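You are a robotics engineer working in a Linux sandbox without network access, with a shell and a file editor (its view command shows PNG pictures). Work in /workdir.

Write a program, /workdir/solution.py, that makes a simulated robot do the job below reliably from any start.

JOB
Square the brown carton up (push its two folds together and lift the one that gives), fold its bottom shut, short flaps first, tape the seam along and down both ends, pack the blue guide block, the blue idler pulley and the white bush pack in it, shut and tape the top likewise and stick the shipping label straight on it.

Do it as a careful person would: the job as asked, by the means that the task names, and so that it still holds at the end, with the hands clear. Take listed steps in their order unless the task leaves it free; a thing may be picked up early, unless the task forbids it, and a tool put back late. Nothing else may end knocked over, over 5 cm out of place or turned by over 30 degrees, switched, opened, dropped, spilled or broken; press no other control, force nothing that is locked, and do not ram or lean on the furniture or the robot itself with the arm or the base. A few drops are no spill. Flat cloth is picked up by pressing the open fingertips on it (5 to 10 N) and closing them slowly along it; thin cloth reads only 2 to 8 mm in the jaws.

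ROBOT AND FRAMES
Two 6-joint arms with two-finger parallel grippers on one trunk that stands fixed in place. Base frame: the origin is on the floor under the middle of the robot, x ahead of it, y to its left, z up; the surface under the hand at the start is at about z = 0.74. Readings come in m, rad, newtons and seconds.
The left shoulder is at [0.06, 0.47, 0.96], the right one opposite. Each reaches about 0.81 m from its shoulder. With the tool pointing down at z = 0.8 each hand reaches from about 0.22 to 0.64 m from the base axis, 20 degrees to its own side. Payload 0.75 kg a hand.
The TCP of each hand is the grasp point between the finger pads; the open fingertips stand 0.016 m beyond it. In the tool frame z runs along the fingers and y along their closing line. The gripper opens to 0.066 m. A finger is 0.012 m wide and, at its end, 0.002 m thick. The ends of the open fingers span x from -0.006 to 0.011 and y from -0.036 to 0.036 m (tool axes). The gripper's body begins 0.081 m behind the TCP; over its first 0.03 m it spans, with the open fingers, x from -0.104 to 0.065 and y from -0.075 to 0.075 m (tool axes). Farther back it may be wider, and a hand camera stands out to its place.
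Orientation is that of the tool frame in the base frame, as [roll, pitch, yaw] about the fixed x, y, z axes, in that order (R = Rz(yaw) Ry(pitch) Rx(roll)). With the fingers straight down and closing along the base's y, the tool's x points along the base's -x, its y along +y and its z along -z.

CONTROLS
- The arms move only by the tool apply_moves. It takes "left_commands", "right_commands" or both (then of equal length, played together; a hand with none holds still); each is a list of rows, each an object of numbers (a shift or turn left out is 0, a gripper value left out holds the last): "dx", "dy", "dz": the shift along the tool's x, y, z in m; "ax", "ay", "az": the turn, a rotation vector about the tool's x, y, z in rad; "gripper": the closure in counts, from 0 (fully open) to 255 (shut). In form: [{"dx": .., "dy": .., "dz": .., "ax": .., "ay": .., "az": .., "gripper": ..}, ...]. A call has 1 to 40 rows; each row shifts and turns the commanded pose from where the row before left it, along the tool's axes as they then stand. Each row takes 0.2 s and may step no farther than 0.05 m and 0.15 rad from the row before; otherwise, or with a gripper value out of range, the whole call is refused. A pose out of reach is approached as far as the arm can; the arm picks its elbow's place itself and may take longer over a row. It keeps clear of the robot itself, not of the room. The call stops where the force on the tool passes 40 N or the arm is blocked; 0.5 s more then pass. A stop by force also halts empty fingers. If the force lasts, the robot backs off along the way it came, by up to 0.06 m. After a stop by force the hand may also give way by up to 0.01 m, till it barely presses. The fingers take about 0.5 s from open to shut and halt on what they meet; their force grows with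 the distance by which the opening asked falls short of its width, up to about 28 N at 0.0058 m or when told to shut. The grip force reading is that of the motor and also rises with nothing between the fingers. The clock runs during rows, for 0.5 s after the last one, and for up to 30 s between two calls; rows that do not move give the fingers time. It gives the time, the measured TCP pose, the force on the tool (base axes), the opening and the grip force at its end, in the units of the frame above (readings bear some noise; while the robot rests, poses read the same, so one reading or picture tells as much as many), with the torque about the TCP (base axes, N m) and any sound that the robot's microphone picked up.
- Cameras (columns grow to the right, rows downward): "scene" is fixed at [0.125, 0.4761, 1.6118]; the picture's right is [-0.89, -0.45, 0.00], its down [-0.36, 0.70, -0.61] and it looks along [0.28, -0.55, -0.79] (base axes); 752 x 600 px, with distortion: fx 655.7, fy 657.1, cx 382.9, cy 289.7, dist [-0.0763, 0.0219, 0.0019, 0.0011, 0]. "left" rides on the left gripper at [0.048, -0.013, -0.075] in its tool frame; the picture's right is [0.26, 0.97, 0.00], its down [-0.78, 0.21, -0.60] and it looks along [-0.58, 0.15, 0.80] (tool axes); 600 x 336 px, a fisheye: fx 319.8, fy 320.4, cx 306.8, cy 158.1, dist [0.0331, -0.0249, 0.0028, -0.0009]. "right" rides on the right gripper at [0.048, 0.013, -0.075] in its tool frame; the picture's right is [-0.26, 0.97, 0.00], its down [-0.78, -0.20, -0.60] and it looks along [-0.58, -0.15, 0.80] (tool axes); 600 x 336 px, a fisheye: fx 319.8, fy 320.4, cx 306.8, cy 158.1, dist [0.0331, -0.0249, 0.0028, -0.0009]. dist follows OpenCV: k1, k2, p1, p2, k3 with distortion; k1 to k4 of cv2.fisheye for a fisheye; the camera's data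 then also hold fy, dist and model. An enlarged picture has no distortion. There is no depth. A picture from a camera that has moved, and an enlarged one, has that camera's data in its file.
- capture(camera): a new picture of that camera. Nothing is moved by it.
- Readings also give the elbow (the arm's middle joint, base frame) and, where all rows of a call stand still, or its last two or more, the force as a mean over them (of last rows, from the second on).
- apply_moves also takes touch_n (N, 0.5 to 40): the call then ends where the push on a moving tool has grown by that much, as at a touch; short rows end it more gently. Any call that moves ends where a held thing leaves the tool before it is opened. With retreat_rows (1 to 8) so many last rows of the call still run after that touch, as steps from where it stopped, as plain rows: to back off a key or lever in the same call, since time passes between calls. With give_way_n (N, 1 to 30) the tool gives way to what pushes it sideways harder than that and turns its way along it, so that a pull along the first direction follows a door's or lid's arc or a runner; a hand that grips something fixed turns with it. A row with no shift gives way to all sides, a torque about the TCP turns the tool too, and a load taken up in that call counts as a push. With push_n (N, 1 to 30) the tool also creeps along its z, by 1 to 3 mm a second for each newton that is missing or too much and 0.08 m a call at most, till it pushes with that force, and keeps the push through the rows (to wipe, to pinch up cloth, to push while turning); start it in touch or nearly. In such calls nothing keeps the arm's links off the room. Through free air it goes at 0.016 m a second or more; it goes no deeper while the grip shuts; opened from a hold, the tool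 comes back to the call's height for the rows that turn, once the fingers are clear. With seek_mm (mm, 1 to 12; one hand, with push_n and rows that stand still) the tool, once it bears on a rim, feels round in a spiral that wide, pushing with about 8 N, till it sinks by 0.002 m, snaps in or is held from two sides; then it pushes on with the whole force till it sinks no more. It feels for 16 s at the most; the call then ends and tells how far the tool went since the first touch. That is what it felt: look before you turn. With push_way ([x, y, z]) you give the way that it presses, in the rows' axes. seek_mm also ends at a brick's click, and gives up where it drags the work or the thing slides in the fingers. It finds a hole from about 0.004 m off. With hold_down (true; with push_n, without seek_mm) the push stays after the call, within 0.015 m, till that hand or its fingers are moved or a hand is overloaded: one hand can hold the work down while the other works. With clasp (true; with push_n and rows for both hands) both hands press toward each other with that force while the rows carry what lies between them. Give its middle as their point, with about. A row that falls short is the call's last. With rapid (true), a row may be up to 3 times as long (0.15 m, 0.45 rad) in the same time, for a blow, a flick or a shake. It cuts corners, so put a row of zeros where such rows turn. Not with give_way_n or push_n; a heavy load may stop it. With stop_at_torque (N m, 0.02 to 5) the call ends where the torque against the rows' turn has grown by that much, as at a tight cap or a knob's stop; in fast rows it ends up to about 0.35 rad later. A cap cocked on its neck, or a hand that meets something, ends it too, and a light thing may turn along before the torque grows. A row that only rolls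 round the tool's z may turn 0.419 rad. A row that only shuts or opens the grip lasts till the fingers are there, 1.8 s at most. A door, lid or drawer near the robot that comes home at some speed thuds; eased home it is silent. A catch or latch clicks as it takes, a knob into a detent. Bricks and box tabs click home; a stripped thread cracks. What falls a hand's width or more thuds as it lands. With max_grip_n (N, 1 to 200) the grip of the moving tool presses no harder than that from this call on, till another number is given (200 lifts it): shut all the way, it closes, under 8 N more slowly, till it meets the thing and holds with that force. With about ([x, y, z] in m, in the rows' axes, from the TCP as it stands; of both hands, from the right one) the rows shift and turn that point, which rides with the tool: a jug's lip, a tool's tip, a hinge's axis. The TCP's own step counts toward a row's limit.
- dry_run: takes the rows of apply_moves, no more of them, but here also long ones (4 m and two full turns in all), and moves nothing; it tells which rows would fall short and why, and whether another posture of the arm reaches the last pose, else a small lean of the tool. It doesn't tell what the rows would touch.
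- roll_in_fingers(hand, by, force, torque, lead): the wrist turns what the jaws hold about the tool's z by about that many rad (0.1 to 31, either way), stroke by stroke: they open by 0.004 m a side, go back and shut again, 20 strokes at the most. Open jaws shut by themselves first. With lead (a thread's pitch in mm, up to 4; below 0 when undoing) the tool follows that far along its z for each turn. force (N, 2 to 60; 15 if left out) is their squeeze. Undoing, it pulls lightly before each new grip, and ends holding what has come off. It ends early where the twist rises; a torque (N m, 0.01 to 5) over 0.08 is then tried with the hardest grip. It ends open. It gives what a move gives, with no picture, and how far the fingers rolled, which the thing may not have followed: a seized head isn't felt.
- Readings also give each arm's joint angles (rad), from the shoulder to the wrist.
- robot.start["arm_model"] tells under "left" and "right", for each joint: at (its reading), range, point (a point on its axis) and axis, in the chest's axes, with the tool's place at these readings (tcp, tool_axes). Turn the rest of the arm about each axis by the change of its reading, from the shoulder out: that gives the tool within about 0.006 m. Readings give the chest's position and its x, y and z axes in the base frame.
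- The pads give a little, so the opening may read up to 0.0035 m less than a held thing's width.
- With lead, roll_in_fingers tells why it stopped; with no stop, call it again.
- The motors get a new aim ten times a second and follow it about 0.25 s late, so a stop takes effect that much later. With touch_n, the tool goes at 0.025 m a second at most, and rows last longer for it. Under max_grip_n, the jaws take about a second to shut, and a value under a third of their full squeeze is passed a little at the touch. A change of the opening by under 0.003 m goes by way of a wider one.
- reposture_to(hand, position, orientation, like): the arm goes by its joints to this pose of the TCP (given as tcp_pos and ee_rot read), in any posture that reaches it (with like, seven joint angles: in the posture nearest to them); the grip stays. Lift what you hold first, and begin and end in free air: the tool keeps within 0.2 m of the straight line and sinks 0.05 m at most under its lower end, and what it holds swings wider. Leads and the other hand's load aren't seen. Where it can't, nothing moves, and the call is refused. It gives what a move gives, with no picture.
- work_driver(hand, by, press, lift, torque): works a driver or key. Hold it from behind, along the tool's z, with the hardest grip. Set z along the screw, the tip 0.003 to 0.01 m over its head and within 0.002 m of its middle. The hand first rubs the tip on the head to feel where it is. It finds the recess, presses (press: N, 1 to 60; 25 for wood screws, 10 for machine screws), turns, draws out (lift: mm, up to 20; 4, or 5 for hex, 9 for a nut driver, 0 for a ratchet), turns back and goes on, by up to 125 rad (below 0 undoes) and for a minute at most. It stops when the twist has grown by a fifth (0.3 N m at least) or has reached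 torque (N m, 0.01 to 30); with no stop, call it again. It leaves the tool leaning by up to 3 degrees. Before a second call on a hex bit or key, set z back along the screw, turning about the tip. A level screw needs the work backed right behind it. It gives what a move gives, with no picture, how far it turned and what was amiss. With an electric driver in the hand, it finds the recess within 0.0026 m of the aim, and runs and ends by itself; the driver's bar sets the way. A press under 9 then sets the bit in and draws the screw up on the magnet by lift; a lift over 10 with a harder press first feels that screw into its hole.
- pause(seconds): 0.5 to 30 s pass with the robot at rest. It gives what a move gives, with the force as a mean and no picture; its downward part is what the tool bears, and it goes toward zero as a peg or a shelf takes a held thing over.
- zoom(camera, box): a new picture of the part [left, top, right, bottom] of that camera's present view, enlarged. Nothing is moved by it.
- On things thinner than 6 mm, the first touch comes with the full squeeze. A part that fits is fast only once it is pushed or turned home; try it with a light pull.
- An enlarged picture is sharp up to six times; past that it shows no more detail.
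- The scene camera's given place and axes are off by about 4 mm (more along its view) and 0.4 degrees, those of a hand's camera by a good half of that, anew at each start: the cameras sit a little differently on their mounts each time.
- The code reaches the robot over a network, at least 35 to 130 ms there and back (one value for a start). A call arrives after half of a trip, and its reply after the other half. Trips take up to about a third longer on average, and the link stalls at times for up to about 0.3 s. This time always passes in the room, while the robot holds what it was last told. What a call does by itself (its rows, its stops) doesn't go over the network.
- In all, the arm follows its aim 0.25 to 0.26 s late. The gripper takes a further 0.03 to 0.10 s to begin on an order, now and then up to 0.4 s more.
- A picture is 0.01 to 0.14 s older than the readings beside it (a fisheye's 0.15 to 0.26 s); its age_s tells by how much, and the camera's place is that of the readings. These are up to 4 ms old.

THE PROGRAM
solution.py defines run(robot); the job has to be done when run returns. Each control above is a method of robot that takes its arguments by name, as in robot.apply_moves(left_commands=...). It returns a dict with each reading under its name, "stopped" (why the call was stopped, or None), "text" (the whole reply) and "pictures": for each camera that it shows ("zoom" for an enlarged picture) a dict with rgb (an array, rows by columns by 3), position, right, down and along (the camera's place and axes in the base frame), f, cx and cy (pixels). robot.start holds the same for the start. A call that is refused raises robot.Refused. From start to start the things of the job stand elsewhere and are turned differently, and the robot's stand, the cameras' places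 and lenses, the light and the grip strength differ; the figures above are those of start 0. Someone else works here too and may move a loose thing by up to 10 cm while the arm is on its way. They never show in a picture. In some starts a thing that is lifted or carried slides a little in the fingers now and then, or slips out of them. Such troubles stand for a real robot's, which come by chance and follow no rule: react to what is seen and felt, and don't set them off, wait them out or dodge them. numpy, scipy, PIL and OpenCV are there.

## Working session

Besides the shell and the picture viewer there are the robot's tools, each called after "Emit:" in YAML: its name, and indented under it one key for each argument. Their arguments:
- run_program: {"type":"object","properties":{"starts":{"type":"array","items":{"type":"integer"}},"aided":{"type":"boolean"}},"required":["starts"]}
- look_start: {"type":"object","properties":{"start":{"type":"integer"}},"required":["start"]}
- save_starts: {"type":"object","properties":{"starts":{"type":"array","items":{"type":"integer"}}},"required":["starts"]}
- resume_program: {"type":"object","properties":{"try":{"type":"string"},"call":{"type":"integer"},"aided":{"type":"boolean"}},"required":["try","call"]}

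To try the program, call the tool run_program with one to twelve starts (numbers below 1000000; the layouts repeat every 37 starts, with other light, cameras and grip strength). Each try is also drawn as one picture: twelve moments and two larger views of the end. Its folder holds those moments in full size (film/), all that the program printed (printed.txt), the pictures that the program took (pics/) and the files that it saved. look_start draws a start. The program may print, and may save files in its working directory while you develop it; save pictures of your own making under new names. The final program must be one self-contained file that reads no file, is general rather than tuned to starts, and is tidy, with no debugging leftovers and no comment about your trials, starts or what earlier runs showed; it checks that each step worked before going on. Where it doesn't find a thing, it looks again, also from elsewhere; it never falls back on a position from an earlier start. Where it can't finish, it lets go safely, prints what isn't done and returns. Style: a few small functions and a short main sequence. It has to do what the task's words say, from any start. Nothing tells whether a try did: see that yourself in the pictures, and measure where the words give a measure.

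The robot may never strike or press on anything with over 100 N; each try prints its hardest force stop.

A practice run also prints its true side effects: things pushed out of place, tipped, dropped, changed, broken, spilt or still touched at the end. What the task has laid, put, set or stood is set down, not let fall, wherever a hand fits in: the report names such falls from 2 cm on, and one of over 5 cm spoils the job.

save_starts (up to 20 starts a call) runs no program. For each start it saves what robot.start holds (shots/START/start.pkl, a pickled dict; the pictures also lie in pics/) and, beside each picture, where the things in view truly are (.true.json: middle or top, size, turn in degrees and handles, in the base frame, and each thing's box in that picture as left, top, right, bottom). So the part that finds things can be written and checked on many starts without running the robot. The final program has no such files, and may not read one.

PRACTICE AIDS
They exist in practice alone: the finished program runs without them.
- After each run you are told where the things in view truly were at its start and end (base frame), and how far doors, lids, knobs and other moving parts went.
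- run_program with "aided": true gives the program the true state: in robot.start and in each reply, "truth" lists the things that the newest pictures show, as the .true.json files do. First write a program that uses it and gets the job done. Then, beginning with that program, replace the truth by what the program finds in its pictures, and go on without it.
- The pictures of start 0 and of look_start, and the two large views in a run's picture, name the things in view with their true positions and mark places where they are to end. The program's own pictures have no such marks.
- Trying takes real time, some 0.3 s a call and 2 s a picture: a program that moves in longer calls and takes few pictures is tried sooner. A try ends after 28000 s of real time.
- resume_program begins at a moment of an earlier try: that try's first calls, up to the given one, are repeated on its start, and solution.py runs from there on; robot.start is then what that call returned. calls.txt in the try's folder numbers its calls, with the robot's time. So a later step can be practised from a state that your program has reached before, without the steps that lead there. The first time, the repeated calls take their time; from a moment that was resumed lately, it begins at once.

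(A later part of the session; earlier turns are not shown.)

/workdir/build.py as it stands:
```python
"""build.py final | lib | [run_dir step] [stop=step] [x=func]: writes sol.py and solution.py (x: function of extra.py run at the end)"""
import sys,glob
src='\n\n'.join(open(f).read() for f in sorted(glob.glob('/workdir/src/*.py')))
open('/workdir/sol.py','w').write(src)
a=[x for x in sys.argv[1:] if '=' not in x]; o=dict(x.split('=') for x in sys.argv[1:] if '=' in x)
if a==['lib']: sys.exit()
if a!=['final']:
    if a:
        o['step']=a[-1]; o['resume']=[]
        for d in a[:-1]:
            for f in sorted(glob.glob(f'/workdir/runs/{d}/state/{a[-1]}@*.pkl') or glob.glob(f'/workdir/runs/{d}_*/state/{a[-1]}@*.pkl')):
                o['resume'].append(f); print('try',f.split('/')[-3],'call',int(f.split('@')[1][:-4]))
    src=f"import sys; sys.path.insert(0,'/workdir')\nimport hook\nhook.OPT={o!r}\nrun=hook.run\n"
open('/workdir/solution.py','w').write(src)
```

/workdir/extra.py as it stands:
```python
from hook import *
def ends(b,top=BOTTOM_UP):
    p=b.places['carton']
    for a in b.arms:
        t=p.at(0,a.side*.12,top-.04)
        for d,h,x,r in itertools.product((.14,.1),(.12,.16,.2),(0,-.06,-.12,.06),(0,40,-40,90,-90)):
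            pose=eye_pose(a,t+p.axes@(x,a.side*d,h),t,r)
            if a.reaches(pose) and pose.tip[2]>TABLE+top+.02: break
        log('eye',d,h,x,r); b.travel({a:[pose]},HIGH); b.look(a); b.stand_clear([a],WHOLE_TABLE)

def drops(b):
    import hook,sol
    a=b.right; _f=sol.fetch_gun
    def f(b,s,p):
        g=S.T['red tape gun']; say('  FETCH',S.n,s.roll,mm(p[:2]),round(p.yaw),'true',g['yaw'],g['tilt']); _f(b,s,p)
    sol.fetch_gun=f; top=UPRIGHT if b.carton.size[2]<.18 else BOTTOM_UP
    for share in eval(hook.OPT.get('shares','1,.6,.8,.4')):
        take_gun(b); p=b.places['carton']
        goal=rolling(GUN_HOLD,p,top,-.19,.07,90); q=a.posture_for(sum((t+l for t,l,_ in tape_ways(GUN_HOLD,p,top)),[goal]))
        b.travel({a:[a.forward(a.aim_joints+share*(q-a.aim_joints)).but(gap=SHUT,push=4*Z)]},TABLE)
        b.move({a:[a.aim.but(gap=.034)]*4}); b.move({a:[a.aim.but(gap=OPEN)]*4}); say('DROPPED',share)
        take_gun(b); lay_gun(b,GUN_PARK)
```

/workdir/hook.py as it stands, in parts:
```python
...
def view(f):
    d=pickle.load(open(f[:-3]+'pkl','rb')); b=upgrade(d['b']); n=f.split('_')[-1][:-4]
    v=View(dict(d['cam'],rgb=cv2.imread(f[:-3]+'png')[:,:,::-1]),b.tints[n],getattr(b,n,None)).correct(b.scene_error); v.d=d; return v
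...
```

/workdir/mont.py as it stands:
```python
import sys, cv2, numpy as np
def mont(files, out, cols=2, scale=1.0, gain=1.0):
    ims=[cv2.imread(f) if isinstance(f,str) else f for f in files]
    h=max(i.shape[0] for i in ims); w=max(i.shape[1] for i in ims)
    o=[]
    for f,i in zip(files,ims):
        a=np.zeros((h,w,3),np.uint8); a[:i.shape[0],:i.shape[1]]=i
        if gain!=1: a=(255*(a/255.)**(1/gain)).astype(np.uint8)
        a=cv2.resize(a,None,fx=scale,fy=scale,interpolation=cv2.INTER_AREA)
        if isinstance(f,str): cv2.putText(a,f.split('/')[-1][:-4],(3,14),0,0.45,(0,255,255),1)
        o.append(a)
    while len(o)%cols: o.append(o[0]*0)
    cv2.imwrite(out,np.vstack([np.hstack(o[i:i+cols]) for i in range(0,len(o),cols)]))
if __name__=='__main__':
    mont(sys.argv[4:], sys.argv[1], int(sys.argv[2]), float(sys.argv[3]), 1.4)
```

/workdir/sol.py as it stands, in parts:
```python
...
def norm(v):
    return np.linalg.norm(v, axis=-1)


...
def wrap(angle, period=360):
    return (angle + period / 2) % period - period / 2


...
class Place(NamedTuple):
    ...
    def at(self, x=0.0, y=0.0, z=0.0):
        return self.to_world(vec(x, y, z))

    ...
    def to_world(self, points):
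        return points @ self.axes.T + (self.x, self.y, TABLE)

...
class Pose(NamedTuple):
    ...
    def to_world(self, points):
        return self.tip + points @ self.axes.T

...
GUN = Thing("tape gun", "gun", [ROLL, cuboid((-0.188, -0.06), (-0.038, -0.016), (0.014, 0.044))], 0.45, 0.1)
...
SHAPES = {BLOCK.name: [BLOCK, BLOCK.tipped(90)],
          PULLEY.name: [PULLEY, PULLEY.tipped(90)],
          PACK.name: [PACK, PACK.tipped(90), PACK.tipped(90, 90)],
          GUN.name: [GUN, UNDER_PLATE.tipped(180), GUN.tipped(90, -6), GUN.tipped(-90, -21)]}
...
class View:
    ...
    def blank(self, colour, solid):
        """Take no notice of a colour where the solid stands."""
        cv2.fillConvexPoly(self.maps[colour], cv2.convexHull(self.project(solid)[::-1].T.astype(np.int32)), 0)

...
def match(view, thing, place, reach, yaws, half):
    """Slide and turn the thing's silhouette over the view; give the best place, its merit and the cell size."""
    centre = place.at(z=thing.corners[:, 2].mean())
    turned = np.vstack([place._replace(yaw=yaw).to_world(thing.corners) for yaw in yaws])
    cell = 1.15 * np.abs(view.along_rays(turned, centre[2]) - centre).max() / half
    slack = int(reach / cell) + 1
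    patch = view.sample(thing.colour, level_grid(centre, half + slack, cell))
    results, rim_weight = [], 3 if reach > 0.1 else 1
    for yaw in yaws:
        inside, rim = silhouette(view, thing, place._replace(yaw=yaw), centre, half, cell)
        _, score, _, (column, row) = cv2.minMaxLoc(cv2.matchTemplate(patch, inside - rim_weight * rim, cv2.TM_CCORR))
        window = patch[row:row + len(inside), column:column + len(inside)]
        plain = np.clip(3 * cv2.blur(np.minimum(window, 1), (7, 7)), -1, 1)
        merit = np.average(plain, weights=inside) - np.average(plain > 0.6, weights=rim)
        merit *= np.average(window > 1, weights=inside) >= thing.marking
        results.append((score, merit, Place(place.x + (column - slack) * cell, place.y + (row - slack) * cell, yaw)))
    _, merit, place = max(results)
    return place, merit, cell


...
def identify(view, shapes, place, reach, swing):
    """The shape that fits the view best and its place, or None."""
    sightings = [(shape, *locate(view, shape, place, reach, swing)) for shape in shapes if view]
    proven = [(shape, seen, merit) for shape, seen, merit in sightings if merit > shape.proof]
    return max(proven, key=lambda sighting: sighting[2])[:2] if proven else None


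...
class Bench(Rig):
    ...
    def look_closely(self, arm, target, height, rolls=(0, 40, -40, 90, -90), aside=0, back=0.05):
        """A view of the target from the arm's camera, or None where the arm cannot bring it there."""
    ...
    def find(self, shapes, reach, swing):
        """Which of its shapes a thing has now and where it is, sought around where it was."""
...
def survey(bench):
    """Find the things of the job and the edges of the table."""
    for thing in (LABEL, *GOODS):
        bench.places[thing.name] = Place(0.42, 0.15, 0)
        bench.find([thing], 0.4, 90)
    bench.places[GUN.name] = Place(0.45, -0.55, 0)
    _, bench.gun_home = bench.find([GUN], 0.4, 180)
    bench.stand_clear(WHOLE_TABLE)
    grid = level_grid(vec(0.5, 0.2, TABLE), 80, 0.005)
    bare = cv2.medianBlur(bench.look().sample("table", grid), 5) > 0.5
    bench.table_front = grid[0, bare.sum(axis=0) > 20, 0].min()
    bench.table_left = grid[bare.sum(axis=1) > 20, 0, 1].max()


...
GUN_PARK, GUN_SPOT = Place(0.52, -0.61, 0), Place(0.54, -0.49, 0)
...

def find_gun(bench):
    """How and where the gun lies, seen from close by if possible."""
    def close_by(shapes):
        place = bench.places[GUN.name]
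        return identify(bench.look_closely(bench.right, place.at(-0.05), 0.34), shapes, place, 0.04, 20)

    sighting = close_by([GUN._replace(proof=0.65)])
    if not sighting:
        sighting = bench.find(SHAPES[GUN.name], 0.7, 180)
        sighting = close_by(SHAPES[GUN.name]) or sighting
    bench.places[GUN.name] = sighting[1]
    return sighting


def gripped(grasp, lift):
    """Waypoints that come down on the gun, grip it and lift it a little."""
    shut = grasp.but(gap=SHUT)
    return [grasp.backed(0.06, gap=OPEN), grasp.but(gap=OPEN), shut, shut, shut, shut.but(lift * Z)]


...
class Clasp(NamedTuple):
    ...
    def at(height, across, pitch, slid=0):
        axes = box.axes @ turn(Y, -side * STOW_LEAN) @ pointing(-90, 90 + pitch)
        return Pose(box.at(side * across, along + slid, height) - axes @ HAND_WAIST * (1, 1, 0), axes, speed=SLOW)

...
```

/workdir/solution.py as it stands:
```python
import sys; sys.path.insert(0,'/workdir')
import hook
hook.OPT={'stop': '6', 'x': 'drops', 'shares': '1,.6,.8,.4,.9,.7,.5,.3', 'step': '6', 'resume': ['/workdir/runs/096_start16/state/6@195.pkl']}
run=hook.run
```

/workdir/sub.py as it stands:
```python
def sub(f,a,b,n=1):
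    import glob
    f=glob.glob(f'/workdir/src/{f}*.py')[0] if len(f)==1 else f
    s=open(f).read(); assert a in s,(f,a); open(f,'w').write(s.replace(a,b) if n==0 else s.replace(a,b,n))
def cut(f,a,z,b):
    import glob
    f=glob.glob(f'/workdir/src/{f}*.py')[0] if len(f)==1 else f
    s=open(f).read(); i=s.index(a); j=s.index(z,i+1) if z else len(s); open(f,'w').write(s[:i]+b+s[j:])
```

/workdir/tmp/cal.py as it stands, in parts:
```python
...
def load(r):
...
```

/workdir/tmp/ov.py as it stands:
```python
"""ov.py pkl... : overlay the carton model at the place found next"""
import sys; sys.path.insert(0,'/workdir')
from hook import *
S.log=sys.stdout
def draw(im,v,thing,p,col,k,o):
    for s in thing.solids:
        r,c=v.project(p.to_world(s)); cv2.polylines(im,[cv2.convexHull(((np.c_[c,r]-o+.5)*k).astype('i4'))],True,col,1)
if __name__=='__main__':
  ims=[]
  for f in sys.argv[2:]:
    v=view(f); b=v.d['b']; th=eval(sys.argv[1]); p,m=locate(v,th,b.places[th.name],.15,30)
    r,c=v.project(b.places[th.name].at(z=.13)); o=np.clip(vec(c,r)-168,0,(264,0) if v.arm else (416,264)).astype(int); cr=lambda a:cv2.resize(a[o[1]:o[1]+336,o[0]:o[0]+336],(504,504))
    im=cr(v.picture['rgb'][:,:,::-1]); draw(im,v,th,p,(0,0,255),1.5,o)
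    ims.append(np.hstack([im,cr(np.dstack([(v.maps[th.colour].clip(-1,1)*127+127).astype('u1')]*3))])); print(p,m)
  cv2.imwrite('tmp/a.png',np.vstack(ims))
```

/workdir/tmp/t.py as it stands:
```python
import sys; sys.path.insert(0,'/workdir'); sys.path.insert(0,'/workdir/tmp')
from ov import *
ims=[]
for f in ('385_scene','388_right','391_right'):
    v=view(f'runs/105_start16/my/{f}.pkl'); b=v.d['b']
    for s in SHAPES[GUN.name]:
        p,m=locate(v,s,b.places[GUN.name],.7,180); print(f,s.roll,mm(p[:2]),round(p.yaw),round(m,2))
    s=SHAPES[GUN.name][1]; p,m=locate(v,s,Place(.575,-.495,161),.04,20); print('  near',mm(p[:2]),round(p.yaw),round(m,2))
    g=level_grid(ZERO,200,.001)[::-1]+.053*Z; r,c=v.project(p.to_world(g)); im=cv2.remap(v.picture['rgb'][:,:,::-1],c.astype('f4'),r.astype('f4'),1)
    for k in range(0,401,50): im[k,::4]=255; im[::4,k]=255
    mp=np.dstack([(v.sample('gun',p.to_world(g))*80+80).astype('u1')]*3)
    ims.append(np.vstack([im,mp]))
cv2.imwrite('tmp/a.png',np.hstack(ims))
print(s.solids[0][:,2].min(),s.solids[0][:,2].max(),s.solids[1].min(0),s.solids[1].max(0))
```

View /workdir/tmp/a.png

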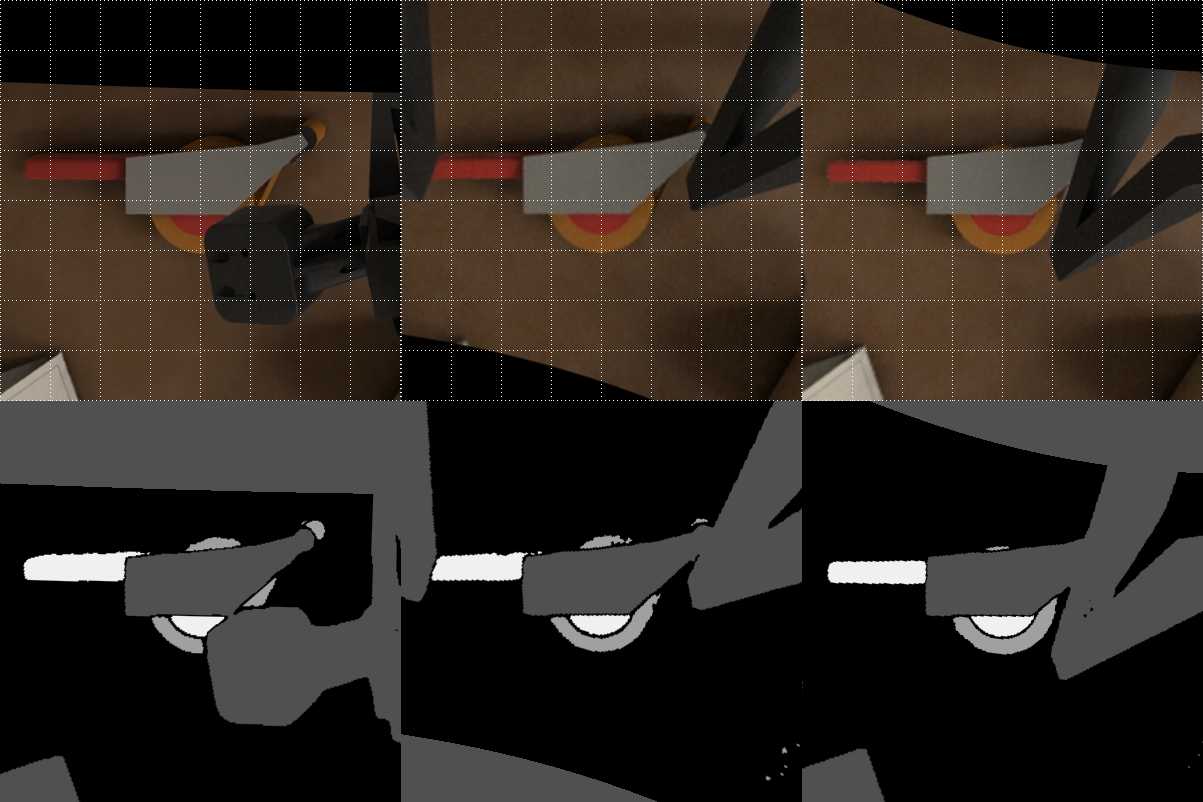

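```bash
cd /workdir && python3 - <<'EOF'
from sub import *
sub('b','3 if reach > 0.1 else 1','3 if reach > 0.1 and not thing.marking else 1')
EOF
python3 build.py lib; python3 tmp/t.py | grep -v "90 "
cat > tmp/guns.py <<'EOF'
"""wide search for the gun in saved scene/hand pictures"""
import sys; sys.path.insert(0,'/workdir')
from hook import *
import glob,multiprocessing,collections
def one(f):
    d=pickle.load(open(f,'rb'))
    if 'red tape gun' not in d['fresh'] or 'carton' not in d['b'].places or not d['who'].startswith('views_of'): return
    g=d['T']['red tape gun']
    if g['centre'][2]>.83: return
    v=view(f); b=v.d['b']; v.blank('gun',b.places['carton'].to_world(b.carton.corners))
    s=identify(v,SHAPES[GUN.name],GUN_PARK,.7,180)
    if not s: return 'none',f,g['tilt']
    ok=abs(abs(s[0].roll)-g['tilt'])<30 and abs(wrap(s[1].yaw-g['yaw']))<8 and norm((s[1].at(.035)-g['centre'])[:2])<.035
    return ('ok' if ok else 'BAD'),f,g['tilt']
if __name__=='__main__':
    fs=[f for r in sys.argv[1:] for f in sorted(glob.glob(f'runs/{r}/my/*.pkl'))]
    with multiprocessing.Pool(4) as P: R=[r for r in P.map(one,fs,4) if r]
    print(collections.Counter((r[0],r[2]) for r in R)); print(*[r for r in R if r[0]=='BAD'][:20],sep='\n')
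EOF
time python3 tmp/guns.py '105*' '102_start2[03]' '098*' '099*' '096_start29'
```

```text
385_scene 0 569,-493 140 0.09
385_scene 180 571,-493 160 0.44
  near 573,-493 160 0.43
388_right 0 569,-492 138 0.16
  near 571,-489 160 0.54
391_right 0 571,-495 140 0.16
391_right 180 573,-493 161 0.71
  near 571,-493 161 0.74
0.0 0.048 [-0.188  0.016  0.009] [-0.083  0.038  0.039]
Counter({('BAD', 0): 30, ('none', 0): 15, ('BAD', 90): 5, ('none', 90): 1, ('none', 176): 1})
('BAD', 'runs/105_start16/my/227_scene.pkl', 0)
('BAD', 'runs/105_start16/my/302_scene.pkl', 90)
('BAD', 'runs/105_start16/my/343_scene.pkl', 90)
('BAD', 'runs/102_start20/my/003_scene.pkl', 0)
('BAD', 'runs/102_start20/my/183_scene.pkl', 0)
('BAD', 'runs/102_start20/my/194_scene.pkl', 0)
('BAD', 'runs/102_start20/my/248_scene.pkl', 90)
('BAD', 'runs/102_start23/my/239_scene.pkl', 90)
('BAD', 'runs/102_start23/my/248_scene.pkl', 90)
('BAD', 'runs/096_start29/my/003_scene.pkl', 0)
('BAD', 'runs/096_start29/my/049_scene.pkl', 0)
('BAD', 'runs/096_start29/my/054_scene.pkl', 0)
('BAD', 'runs/096_start29/my/056_scene.pkl', 0)
('BAD', 'runs/096_start29/my/058_scene.pkl', 0)
('BAD', 'runs/096_start29/my/060_scene.pkl', 0)
('BAD', 'runs/096_start29/my/062_scene.pkl', 0)
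('BAD', 'runs/096_start29/my/067_scene.pkl', 0)
('BAD', 'runs/096_start29/my/082_scene.pkl', 0)
('BAD', 'runs/096_start29/my/084_scene.pkl', 0)
('BAD', 'runs/096_start29/my/086_scene.pkl', 0)
real	0m20.859s
user	0m39.217s
sys	0m1.115s
```

```bash
cd /workdir && sed -i 's/at(.035)/at(-.033)/' tmp/guns.py && python3 tmp/guns.py '105*' '102*' '098*' '099*' '096*'; sed -i 's/3 if reach > 0.1 and not thing.marking else 1/3 if reach > 0.1 else 1/' sol.py;  python3 tmp/guns.py '105*' '102*' '098*' '099*' '096*'; python3 build.py lib
```

```text
Counter({('ok', 0): 183, ('none', 0): 55, ('ok', 90): 5, ('none', 90): 3, ('none', 176): 1})

Counter({('ok', 0): 183, ('none', 0): 54, ('ok', 90): 5, ('none', 90): 3, ('none', 176): 1, ('BAD', 0): 1})
('BAD', 'runs/102_start18/my/445_scene.pkl', 0)
```

```bash
cd /workdir; python3 build.py 096_start16 6 stop=6 x=drops shares=1,.6,.8,.4,.9,.7,.5,.3,.95,.85,.75,1,.65,.2
```

```text
try 096_start16 call 195
```

Emit:
resume_program:
  try: "096_start16"
  call: 195
  aided: true

```text
start 16: the program ran to its end; ended at 2349 s after 726 calls; force stops 0; side effects: none; picture: runs/106_start16/film.png
truly, at the start (base frame, m): brown carton middle [0.47, -0.065, 0.742], turned -90.0 degrees; blue guide block middle [0.395, 0.125, 0.754], turned -87.0 degrees; brown carton inside top [0.425, -0.065, 0.828], turned -90.0 degrees; blue idler pulley middle [0.314, 0.251, 0.753], turned 6.0 degrees; white bush pack middle [0.502, 0.228, 0.755], turned -177.0 degrees; shipping label middle [0.585, 0.17, 0.815], turned -90.0 degrees; label feeder middle [0.611, 0.17, 0.777], turned -90.0 degrees; brown carton left bottom flap middle [0.38, -0.03, 0.749], turned to 0.0 degrees (shut 90.0, open 0.0); brown carton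 front bottom flap middle [0.376, -0.065, 0.742], turned to 0.0 degrees (shut 90.0, open 0.0); brown carton back bottom flap middle [0.376, -0.235, 0.752], turned to 0.0 degrees (shut 90.0, open 0.0); brown carton left wall middle [0.47, -0.03, 0.749], turned to 2.0 degrees (shut 90.0, open 0.0); brown carton right bottom flap middle [0.38, -0.27, 0.745], turned to -0.0 degrees (shut 90.0, open 0.0); brown carton back wall middle [0.47, -0.235, 0.752], turned to 178.0 degrees (shut 90.0, open 0.0); brown carton right wall middle [0.47, -0.27, 0.745], turned to 2.0 degrees (shut 90.0, open 0.0); brown carton left top flap middle [0.56, -0.03, 0.749], turned to 0.0 degrees (shut 90.0, open 0.0); brown carton front top flap middle [0.564, -0.065, 0.742], turned to 0.0 degrees (shut 90.0, open 0.0)
truly, at the end (base frame, m): brown carton middle [0.273, -0.16, 0.876], turned -48.0 degrees; blue guide block middle [0.397, 0.342, 0.754], turned -90.0 degrees; brown carton inside top [0.338, -0.103, 0.921], turned -48.0 degrees; blue idler pulley middle [0.314, 0.251, 0.753], turned 6.0 degrees; white bush pack middle [0.502, 0.228, 0.755], turned -177.0 degrees; shipping label middle [0.585, 0.17, 0.815], turned -90.0 degrees; red tape gun middle [0.618, -0.632, 0.769], turned 51.0 degrees; brown carton left wall middle [0.26, -0.014, 0.876], turned to 87.7 degrees (shut 90.0, open 0.0)
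truly, parts that move: brown carton left bottom flap turns from 90 (shut) to 0 (open) degrees: 0 at the start, 0 to 91.6 on the way, 91.3 at the end; brown carton front bottom flap turns from 90 (shut) to 0 (open) degrees: 0 at the start, 0 to 51.9 on the way, 51.6 at the end; brown carton back bottom flap turns from 90 (shut) to 0 (open) degrees: 0 at the start, 0 to 51.9 on the way, 51.7 at the end; brown carton left wall turns from 90 (shut) to 0 (open) degrees: 2 at the start, 2 to 87.8 on the way, 87.7 at the end; brown carton right bottom flap turns from 90 (shut) to 0 (open) degrees: -0 at the start, -0 to 96.2 on the way, 95.9 at the end; brown carton back wall turns from 90 (shut) to 0 (open) degrees: 178 at the start, 91.9 to 178 on the way, 92.3 at the end; brown carton right wall turns from 90 (shut) to 0 (open) degrees: 2 at the start, 2 to 88.1 on the way, 87.7 at the end; brown carton left top flap turns from 90 (shut) to 0 (open) degrees: 0 at the start, 0 to 0 on the way, 0 at the end
DROPPED 1
  FETCH 214 180 677,-480 -177 true -177.0 176
  FETCH 228 180 519,-496 -178 true -178.0 176
DROPPED 0.6
  FETCH 265 180 535,-342 72 true 73.0 176
DROPPED 0.8
  FETCH 299 -90 617,-402 138 true 139.0 90
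DROPPED 0.4
  FETCH 343 0 481,-641 81 true 83.0 0
DROPPED 0.9
  FETCH 379 0 708,-489 104 true 104.0 0
  FETCH 394 0 511,-485 118 true 118.0 0
DROPPED 0.7
  FETCH 432 180 539,-463 126 true 127.0 176
DROPPED 0.5
  FETCH 473 -90 580,-338 53 true 52.0 90
DROPPED 0.3
  FETCH 517 -90 502,-581 59 true 59.0 90
DROPPED 0.95
  FETCH 560 180 453,-447 140 true 142.0 176
DROPPED 0.85
  FETCH 598 0 639,-275 112 true 112.0 0
  FETCH 614 0 519,-477 -163 true -163.0 0
DROPPED 0.75
  FETCH 646 0 714,-391 102 true 103.0 0
  FETCH 662 0 517,-465 156 true 155.0 0
DROPPED 1
  FETCH 698 0 716,-342 114 true 114.0 0
  FETCH 714 0 517,-477 164 true 164.0 0
DROPPED 0.65
  FETCH 753 180 527,-422 114 true 115.0 176
DROPPED 0.2
  FETCH 788 90 623,-597 132 true 51.0 0
  FETCH 805 90 623,-598 132 true 51.0 0
  FETCH 821 90 623,-598 130 true 51.0 0
  FETCH 837 90 623,-598 130 true 51.0 0
  FETCH 852 90 623,-598 130 true 51.0 0
  FETCH 869 90 623,-597 132 true 51.0 0
  FETCH 884 90 623,-598 130 true 51.0 0
  FETCH 900 90 622,-598 134 true 51.0 0
  FETCH 915 90 623,-598 132 true 51.0 0
FAILED step 6 call 921 2349s: the tape gun cannot be picked up C? 340,-105,876 y42 up-90 p-0 w88
```

```bash
cd /workdir && grep -o "^\[[0-9]*\].*|| C [0-9,-]*\|DROPPED.*" runs/106_start16/log.txt | sed -E 's/\|.*\|\| C//' | awk '/DROP/{print;next} {split($NF,a,","); if ((a[1]-x)^2+(a[2]-y)^2>9) {print; x=a[1]; y=a[2]}}'; sed -n '/DROPPED 0.2/,$p' runs/106_start16/log.txt | cut -c1-130 | head -24; d=runs/106_start16/my; python3 mont.py tmp/a.png 2 1 $(ls $d/*.png | awk -F/ '{n=substr($4,1,3)+0} n>=779 && n<=789')
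```

```text
[196] 440s look_closely<close_by  385,-154,876
DROPPED 1
[256] 595s drops  380,-147,876
DROPPED 0.6
[289] 695s drops  371,-138,876
DROPPED 0.8
DROPPED 0.4
DROPPED 0.9
DROPPED 0.7
DROPPED 0.5
DROPPED 0.3
DROPPED 0.95
[588] 1509s drops  340,-105,876
DROPPED 0.85
DROPPED 0.75
DROPPED 1
DROPPED 0.65
DROPPED 0.2
DROPPED 0.2
[780] 2019s look_closely<close_by | r 428,-564,979 e -2,-2,-2 f -4,2,-1 o66 || C 340,-105,876 y42 up-90 p-0 w88 rb95 rt1
[782] pic right look_closely<close_by
[783] 2023s stand_clear<views_of | r 326,-517,1053 e -0,0,3 f 2,-0,2 o66 || C 340,-105,876 y42 up-90 p-0 w88 fb51 rb95 rt1
[785] pic scene views_of<find
    see tape gun53/0 633,-599 y-170.5 m0.43 ERR 3,3 y-41.5
    see tape gun111/90 623,-597 y132.5 m0.48 ERR -7,4 y81.5
    see tape gun108/-90 633,-591 y128.5 m0.44 ERR 3,10 y77.5
[786] 2029s look_closely<close_by | r 558,-574,981 e -0,1,-2 f -6,4,-2 o66 || C? 340,-105,876 y42 up-90 p-0 w88
[788] pic right look_closely<close_by
    see tape gun53/0 633,-599 y161.0 m0.40 ERR 3,2 y-70.0
  FETCH 788 90 623,-597 132 true 51.0 0
[789] 2038s fetch_gun<f | r 631,-596,957 e 5,-1,-1 f -7,2,-3 o66 || C? 340,-105,876 y42 up-90 p-0 w88
[790] 2040s fetch_gun<f | r 627,-595,880 e 1,-0,2 f 2,-0,2 o66 || C? 340,-105,876 y42 up-90 p-0 w88
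[791] 2041s settle<fetch_gun | r 625,-594,877 e -1,0,-1 f 4,-1,2 o66 || C? 340,-105,876 y42 up-90 p-0 w88
[792] 2042s settle<fetch_gun | r 626,-594,876 e -0,0,-2 f -9,2,-1 o66 || C? 340,-105,876 y42 up-90 p-0 w88
[793] 2043s settle<fetch_gun | r 626,-595,878 e -0,0,0 f -9,1,-0 o66 || C? 340,-105,876 y42 up-90 p-0 w88
[794] 2047s fetch_gun<f | r 626,-594,862 e 0,0,-6 f -1,-1,-2 o0 || C? 340,-105,876 y42 up-90 p-0 w88
[795] 2048s fetch_gun<f | r 627,-594,817 e 1,0,-1 f 2,-1,1 o66 || C? 340,-105,876 y42 up-90 p-0 w88
[796] 2051s fetch_gun<f | r 626,-594,952 e 0,1,-6 f 8,-3,1 o66 || C? 340,-105,876 y42 up-90 p-0 w88
[797] 2057s look_closely<close_by | r 439,-456,982 e 0,0,1 f 1,-0,0 o66 || C 340,-105,876 y41 up-90 p0 w88 bb51 fb51 rb95 rt1
[799] pic right look_closely<close_by
[800] 2061s stand_clear<views_of | r 313,-379,1052 e -0,-1,2 f 3,1,2 o66 || C 340,-105,876 y41 up-90 p-0 w88 bb51 bt1 fb51 lb91 rb
[802] pic scene views_of<find
```

View /workdir/tmp/a.png

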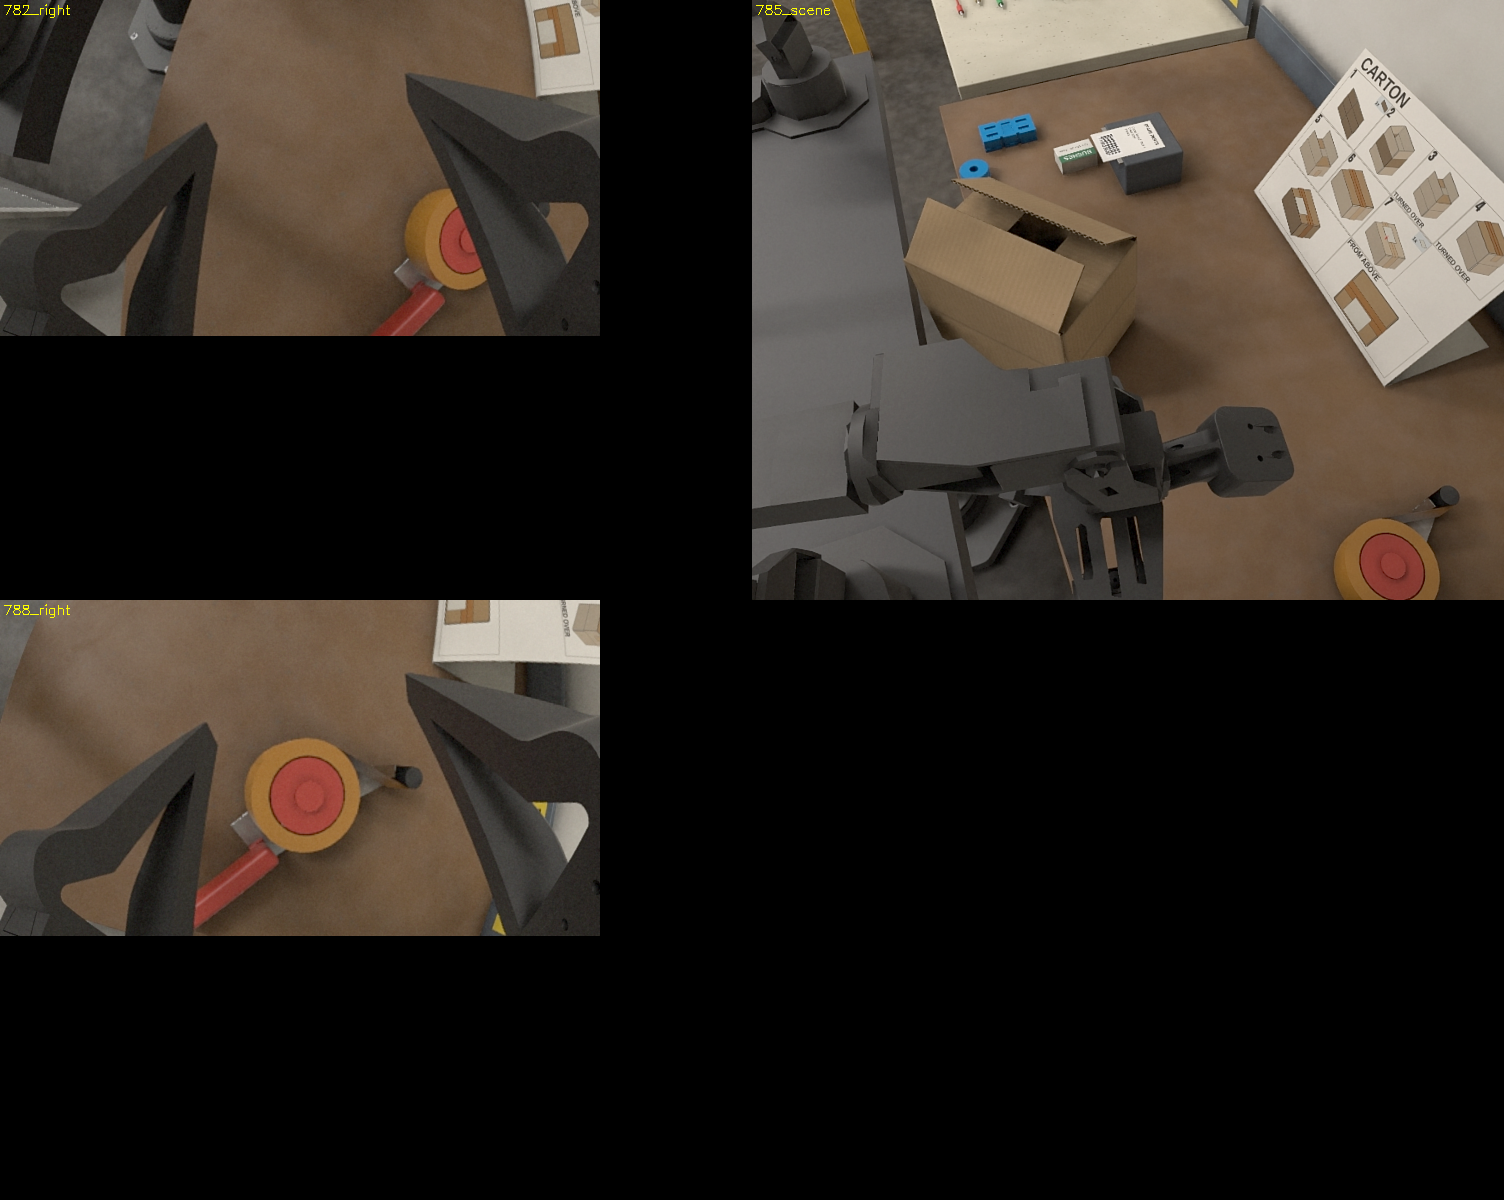

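```bash
cd /workdir && python3 - <<'EOF'
from sub import *
cut('e','def find_gun','def gripped','''def find_gun(bench):
    """How and where the gun lies, seen from close by if possible."""
    def close_by(shapes, reach, swing):
        place = bench.places[GUN.name]
        return identify(bench.look_closely(bench.right, place.at(-0.05), 0.34), shapes, place, reach, swing)

    sighting = close_by([GUN._replace(proof=0.65)], 0.04, 20)
    if not sighting:
        sighting = bench.find(SHAPES[GUN.name], 0.7, 180)
        sighting = close_by(SHAPES[GUN.name], 0.09, 180) or sighting
    bench.places[GUN.name] = sighting[1]
    return sighting


''')
sub('d','''    _, bench.gun_home = bench.find([GUN], 0.4, 180)
''','''    _, bench.gun_home = find_gun(bench)
''')
EOF
cat src/f_erect.py src/g_flaps.py
```

```text
# ------------------------------------------------------------------ squaring the carton up

LINED_UP = Place(0.37, -0.235, 0)


def sliding(arm, start, goal, spot):
    """Waypoints that press steep fingertips on a spot of the flat carton and take it to the goal; or None."""
    tips = [start.towards(goal, min(1, 1.6 * share))._replace(yaw=start.towards(goal, share).yaw).at(*spot, 0.011 - 0.002 * arm.side)
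            for share in np.linspace(0, 1, 9)]
    tips.append(tips[-1] + 0.012 * unit(tips[-1] - tips[0]))
    for dip, swing in itertools.product((75, 85, 65, 55), (0, 25)):
        way = [Pose(tip, arm.radial(tip, dip, swing), SHUT, -8 * Z, speed=SLOW) for tip in tips]
        way = [way[0].slack(0.06 * Z), way[0].slack(0.02 * Z), way[0].but(push=-3 * Z, speed=CREEP), *way, way[-1].slack(0.06 * Z)]
        if arm.reaches(*way):
            return way
    return None


def slide_flat(bench, start, goal):
    """Slide the flat carton under both hands, or under the right one alone where the left does not reach."""
    spots = [vec(0.11 * cos(angle), 0.17 * sin(angle)) for angle in vec(95, 115, 75, 135, 55) - start.towards(goal, 0.5).yaw]
    plans = [{arm: sliding(arm, start, goal, share * spot) for arm, share in zip(bench.arms, (1, -0.5))} for spot in spots]
    for plan in *plans, {bench.right: sliding(bench.right, start, goal, (0, 0))}:
        if all(plan.values()):
            bench.travel(plan, TABLE + 0.18)
            bench.move({arm: way[1:3] for arm, way in plan.items()})
            for arm in plan:
                arm.aim = plan[arm][3]
                bench.bear(arm, -Z)
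            return bench.move({arm: way[3:] for arm, way in plan.items()})
    raise Failed("the flat carton is out of reach")


def line_up(bench):
    """Bring the flat carton square in front of the robot, with both folds in reach."""
    for _ in range(7):
        place = find_flat(bench, 0.25)
        if place.is_near(LINED_UP, 0.018, 6):
            return place
        slide_flat(bench, place, LINED_UP)
        bench.places[FLAT.name] = LINED_UP
    raise Failed("the flat carton cannot be lined up")


def on_fold(place, angle, ahead=0, down=0, speed=SLOW):
    """The right hand with its upper fingertip in the fold, when the carton is opened by this angle."""
    axes = place.axes @ turn(X, np.interp(angle, (60, 135), (40, -5))) @ pointing(0, 90)
    fold = place.at(0, -SLOT - 2 * HALF_WIDTH * cos(angle), CARD + 2 * HALF_WIDTH * sin(angle))
    return Pose(fold - 0.0075 * axes[:, 1], axes, 0.011, place.axes @ (0, ahead, -down), speed=speed)


def at_fold(place, ahead=0, speed=SLOW):
    """The left hand with its fingertips on the table against the left fold."""
    axes = place.axes @ turn(X, -41) @ pointing(180, 90)
    return Pose(place.at(0, FOLD + 0.002, 0.001), axes, SHUT, place.axes @ (0, -ahead, -2), speed=speed)


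def raise_fold(bench, place):
    """Push the folds together and lift the right one till the walls stand; say whether it gave."""
    left, right = bench.arms
    ends = {left: at_fold(place, 15, CREEP), right: on_fold(place, 2, 15, 2, CREEP)}
    ways = {}
    for arm, end in ends.items():
        beside = end.but(place.axes @ (0, min(0, 0.03 * arm.side), 0), push=-2 * Z)
        ways[arm] = [overhead(arm, beside, 0.1), beside.slack(0.02 * Z, speed=FAST), beside, end.but(push=-2 * Z), end]
    bench.travel({left: ways[left], right: [*ways[right], on_fold(place, 90), on_fold(place, 136)]}, TABLE + 0.15)
    bench.move(ways)
    for stages in ((14, 13, 1), (25, 8, 2), (37, 6, 2), (50, 5, 2)), ((63, 5, 3), (76, 4, 5), (90, 3, 8)):
        bench.move({left: [at_fold(place, ahead) for _, ahead, _ in stages],
                    right: [on_fold(place, *stage) for stage in stages]})
        if norm(left.pose.tip - right.pose.tip) > 2 * FOLD - 0.01:
            bench.move({arm: way[::-1] for arm, way in ways.items()})
            return False
    return True


def bend_beyond_square(bench, place):
    """Slide the carton clear of the label and fold it over so far that it springs back square."""
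    left, right, eased, place = *bench.arms, on_fold(place, 90, 3, 4), place.shifted(0, -0.05)
    bench.move({left: [left.aim.slack(0.02 * Z), at_fold(place, 4).but(0.02 * Z)],
                right: [eased, on_fold(place, 90, 2, 4), on_fold(place, 92, 3, 14)]})
    bench.bear(right, -Z)
    bench.move({left: [left.aim.slack(place.axes @ away, speed=FAST) for away in ((0, 0.05, 0.03), (0, 0.2, 0.15))]})
    bench.move({right: [on_fold(place, *stage) for stage in ((102, 1, 11), (114, 0, 8), (126, 0, 6), (134, 0, 5))]})
    bench.wait(5)
    bench.move({right: [*(on_fold(place, angle) for angle in (124, 112, 100)), on_fold(place, 90).but(0.06 * Z)]})
    bench.places[FLAT.name] = place


def find_tube(bench):
    """Where the lying carton is, and by what angle it is open."""
    def sighting(angle):
        seen, merit = locate(scene, lying_tube(angle), place, 0.15, 20)
        return merit + sum(locate(view, lying_tube(angle), seen, 0, 0)[1] for view in closer if view), seen, angle

    place = bench.places[FLAT.name]
    bench.stand_clear(place.to_world(lying_tube(90).corners))
    scene, closer = bench.look(), [bench.look_closely(bench.left, place.at(0, HALF_WIDTH, HALF_WIDTH), 0.22, back=0.33)]
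    _, bench.places[FLAT.name], angle = max(map(sighting, (2, 20, 40, 60, 75, 83, 90, 97, 105)))
    return bench.places[FLAT.name], angle


def square_up(bench):
    for _ in range(4):
        place = line_up(bench).shifted(0, 0.01)
        if raise_fold(bench, place):
            bend_beyond_square(bench, place)
        place, angle = find_tube(bench)
        if angle > 70:
            return
        if angle > 10:
            slide_flat(bench, place, LINED_UP)
    raise Failed("the carton does not open")


# ------------------------------------------------------------------ carrying the carton

STATION = Place(0.387, -0.16, 39)


class Clasp(NamedTuple):
    """Both hands on the end walls: the open left one rolls the carton, the shut right one is its pivot."""
    place: Place
    height: float
    roll: float = 60
    lean: float = 40
    heading: float = 80

    def towards(self, goal, share):
        return Clasp(self.place.towards(goal.place, share), *((1 - share) * vec(*self[1:]) + share * vec(*goal[1:])))

    def hands(self, squeeze=0, raised=0.0, apart=0.0, speed=SLOW):
        along, axes = self.place.axes @ Y, self.place.axes @ turn(Y, self.roll) @ pointing(-90, self.lean)
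        middle, half = self.place.at(z=self.height + raised), (HALF_LENGTH + 0.006 + apart) * along
        return (Pose(middle + half, axes, 0.06, -squeeze * along, speed=speed),
                Pose(middle - half, pointing(self.heading + self.place.yaw / 2, 30), SHUT, squeeze * along, speed=speed))


def carry(bench, start, goal, squeeze=14):
    """Clasp the carton, lift it as high as its roll needs and set it down again; say whether it was held."""
    def plan(*stages):
        return dict(zip(bench.arms, zip(*stages)))

    def held(*stages):
        bench.move(plan(*stages))
        return norm(bench.left.pose.tip - bench.right.pose.tip) > 2 * HALF_LENGTH

    level = 0.19 if start.roll != goal.roll else start.height + 0.012
    way = [start.towards(goal, share)._replace(height=level).hands(squeeze, speed=0.1) for share in np.linspace(0, 1, 9)]
    there = [start.hands(0, 0.13, 0.05), start.hands(0, 0.015, 0.025, FAST), start.hands(), start.hands(squeeze)]
    bench.travel(plan(*there, *way, goal.hands()), max(HIGH, bench.headroom))
    end = goal if held(*there) else start
    carried = end is goal and held(*way) and held(goal.hands(squeeze, -0.005))
    bench.move(plan(end.hands(), end.hands(), end.hands(0, 0.015, 0.025), end.hands(0, 0.15, 0.05, FAST)))
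    bench.places[FLAT.name] = end.place
    return carried


def shift(bench, start, goal, height):
    """Carry the standing carton from one place to another, in a clasp that both arms reach."""
    def reached(first, last):
        stages = first.hands(0, 0.15, 0.05), first.hands(0, 0.015, 0.025), first.hands(), last.hands(), last.hands(0, 0.15, 0.05)
        return all(arm.reaches(*way) for arm, way in zip(bench.arms, zip(*stages)))

    options = [(Clasp(start, height, *left, heading), Clasp(goal, height, *left, heading))
               for left in ((60, 40), (70, 50), (60, 60), (0, 60)) for heading in (80, 60)]
    carry(bench, *next((option for option in options if reached(*option)), options[0]))


def stand_on_end(bench):
    tube = bench.places[FLAT.name]
    for _ in range(3):
        if carry(bench, Clasp(tube.shifted(0, HALF_WIDTH), HALF_WIDTH, -90, 2 - tube.yaw), Clasp(STATION, FLAT_SIDE, 0, 35), 9):
            return
        tube, _ = find_tube(bench)
    raise Failed("the carton cannot be stood on end")
# ------------------------------------------------------------------ the flaps

BOTTOM_UP, UPRIGHT = WALL + FLAP + 0.001, WALL + CARD
FLAPS_UP, SHORT_IN, FAR_IN, LONG_IN, FLAPS_DOWN = (0, 0, 0), (90, 0, 0), (90, 52, 0), (90, 52, 52), (90, 90, 90)
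LONG_ARC = (0, 0, 0), (10, 6, 0), (25, 7.5, 2), (38, 7, 4), (51, 5.5, 6), (64, 3.5, 7), (77, 1.5, 8), (90, 0, 9)
LONG_FOLD = [-20], [-15], *LONG_ARC, [90], [70], [45]


def on_short_flap(arm, place, top, angle, force=0):
    """A shut hand on the short flap at its end of the carton, when that is folded in by an angle."""
    flap = place.axes @ turn(X, arm.side * angle)
    tip = place.at(0, arm.side * (HALF_LENGTH + 0.002), top - CARD) + flap @ (0, 0.005 * arm.side, 0.055)
    axes = pointing(place.yaw - 90 * arm.side, np.interp(angle, (90, 145), (62, 76)) - 4 * arm.side)
    return Pose(tip, axes, SHUT, flap @ (0, -arm.side * force, 0), speed=SLOW)


def on_long_flap(arm, place, top, angle, inwards=0, down=0, radius=None):
    """The left hand on the far long flap or the right hand on the near one, folded in by an angle."""
    flap = place.axes @ turn(Y, -arm.side * angle)
    tip = place.at(arm.side * HALF_WIDTH, 0, top) + flap @ (0.005 * arm.side, 0, radius or np.interp(angle, (40, 90), (0.068, 0.055)))
    axes = arm.radial(place.at(), 49 - 5 * arm.side, -8 - 8 * arm.side)
    return Pose(tip, axes, SHUT, place.axes @ (-arm.side * inwards, 0, -down), speed=SLOW)


def between_short_flaps(arm, place, top, depth, inwards=0, down=0):
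    """The open hand this deep in the gap between the short flaps, where it wedges both of them down."""
    tip = place.at(-0.054, 0, top - depth)
    swing = np.copysign(10, place.yaw - bearing(tip - arm.shoulder))
    return Pose(tip, arm.radial(tip, 90, swing, 180), OPEN, place.axes @ (inwards, 0, -down), speed=SLOW)


def fold_pair(bench, ways, top, seconds):
    """Fold flaps in, hold them while the creases set and let them rise in three last stages; say whether they gave."""
    ways = {arm: within_reach(arm, way) for arm, way in ways.items()}
    bench.perform({arm: [overhead(arm, way[0], 0.06), *way[:-5]] for arm, way in ways.items()}, TABLE + top + 0.11)
    gave = all(norm(arm.pose.tip - way[-6].tip) < 0.024 for arm, way in ways.items())
    if gave:
        bench.move({arm: way[-5:-3] for arm, way in ways.items()})
        bench.wait(seconds)
    ways = {arm: way[-3:] if gave else way[-6::-1] for arm, way in ways.items()}
    bench.move({arm: [*way, overhead(arm, way[-1], 0.08)] for arm, way in ways.items()})
    return gave


def fold_short(bench, place, top):
    place, stages = measured(bench, place), [[-20], [0], *([angle, 5] for angle in range(13, 144, 13)), [115], [90], [70]]
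    return fold_pair(bench, {arm: [on_short_flap(arm, place, top, *stage) for stage in stages] for arm in bench.arms}, top, 25)


def fold_long(bench, arm, place, top):
    """The arm folds its long flap while the other one backs the opposite wall up."""
    beside = [[-20], (-70, 0, 0, 0.02), (0, 0, 0, -0.008)]
    backing = [*beside, *((0, inwards, 0, -0.008) for _, inwards, _ in LONG_ARC[1:]), *beside[::-1]]
    return fold_pair(bench, {hand: [on_long_flap(hand, place, top, *stage) for stage in stages]
                             for hand, stages in ((arm, LONG_FOLD), (bench.other(arm), backing))}, top, 4)


def fold_far(bench, place, top):
    return fold_long(bench, bench.left, place, top)


def fold_near(bench, place, top):
    return fold_long(bench, bench.right, place, top)


def fold_far_wedged(bench, place, top):
    """The right hand keeps proud short flaps out of the far flap's way, and holds the carton by resting on the near flap."""
    left, right = bench.arms
    keeping = [[-0.06], [-0.02], *((0.024, inwards / 2, 7) for _, inwards, _ in LONG_ARC[:-2]), [-0.02], *[[-0.06]] * 4]
    return fold_pair(bench, {left: [on_long_flap(left, place.shifted(0, 0.035), top, *stage) for stage in LONG_FOLD],
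                             right: [between_short_flaps(right, place, top, *stage) for stage in keeping]}, top, 4)


def find_box(bench, top, *states):
    """Where the standing carton is, with its flaps in whichever of the states fits best."""
    bench.carton, place = bench.find([standing_box(top, *state) for state in states], 0.15, 30)
    return place


def measured(bench, place):
    """The carton's place as seen from right above it."""
    arm = bench.left if place.y > STATION.y / 2 else bench.right
    view = bench.look_closely(arm, place.at(z=bench.carton.size[2]), 0.24)
    bench.fold_up(arm)
    return (identify(view, [bench.carton], place, 0.03, 12) or (None, place))[1]


def placed(bench, goal, top, *states):
    """The carton's place, after it has been moved to the goal if it stood off it."""
    for _ in range(4):
        place = find_box(bench, top, *states)
        if not place.is_near(goal, 0.018, 4):
            place = measured(bench, place)
        if place.is_near(goal, 0.022, 4.7):
            return place
        shift(bench, place, goal, top - 0.03)
    raise Failed("the carton does not stay within reach")


def fold_flaps(bench, top, states, attempts):
    """Try the folds in turn till the flaps give, and not the whole carton."""
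    for fold in attempts:
        place = placed(bench, STATION, top, *states)
        if fold(bench, place, top) and find_box(bench, top, *states).is_near(place, 0.025, 15):
            return
    raise Failed("the flaps jam")


def close_flaps(bench, top):
    fold_flaps(bench, top, (FLAPS_UP, SHORT_IN), [fold_short] * 4)
    fold_flaps(bench, top, (SHORT_IN, FAR_IN), [fold_far, fold_far_wedged] * 3)
    fold_flaps(bench, top, (FAR_IN, LONG_IN), [fold_near] * 4)
```

```bash
cd /workdir && python3 - <<'EOF'
from sub import *
sub('g','((0.024, inwards / 2, 7)','((0.022, inwards / 2, 7)')
EOF
python3 build.py
```

```text
(no output)
```

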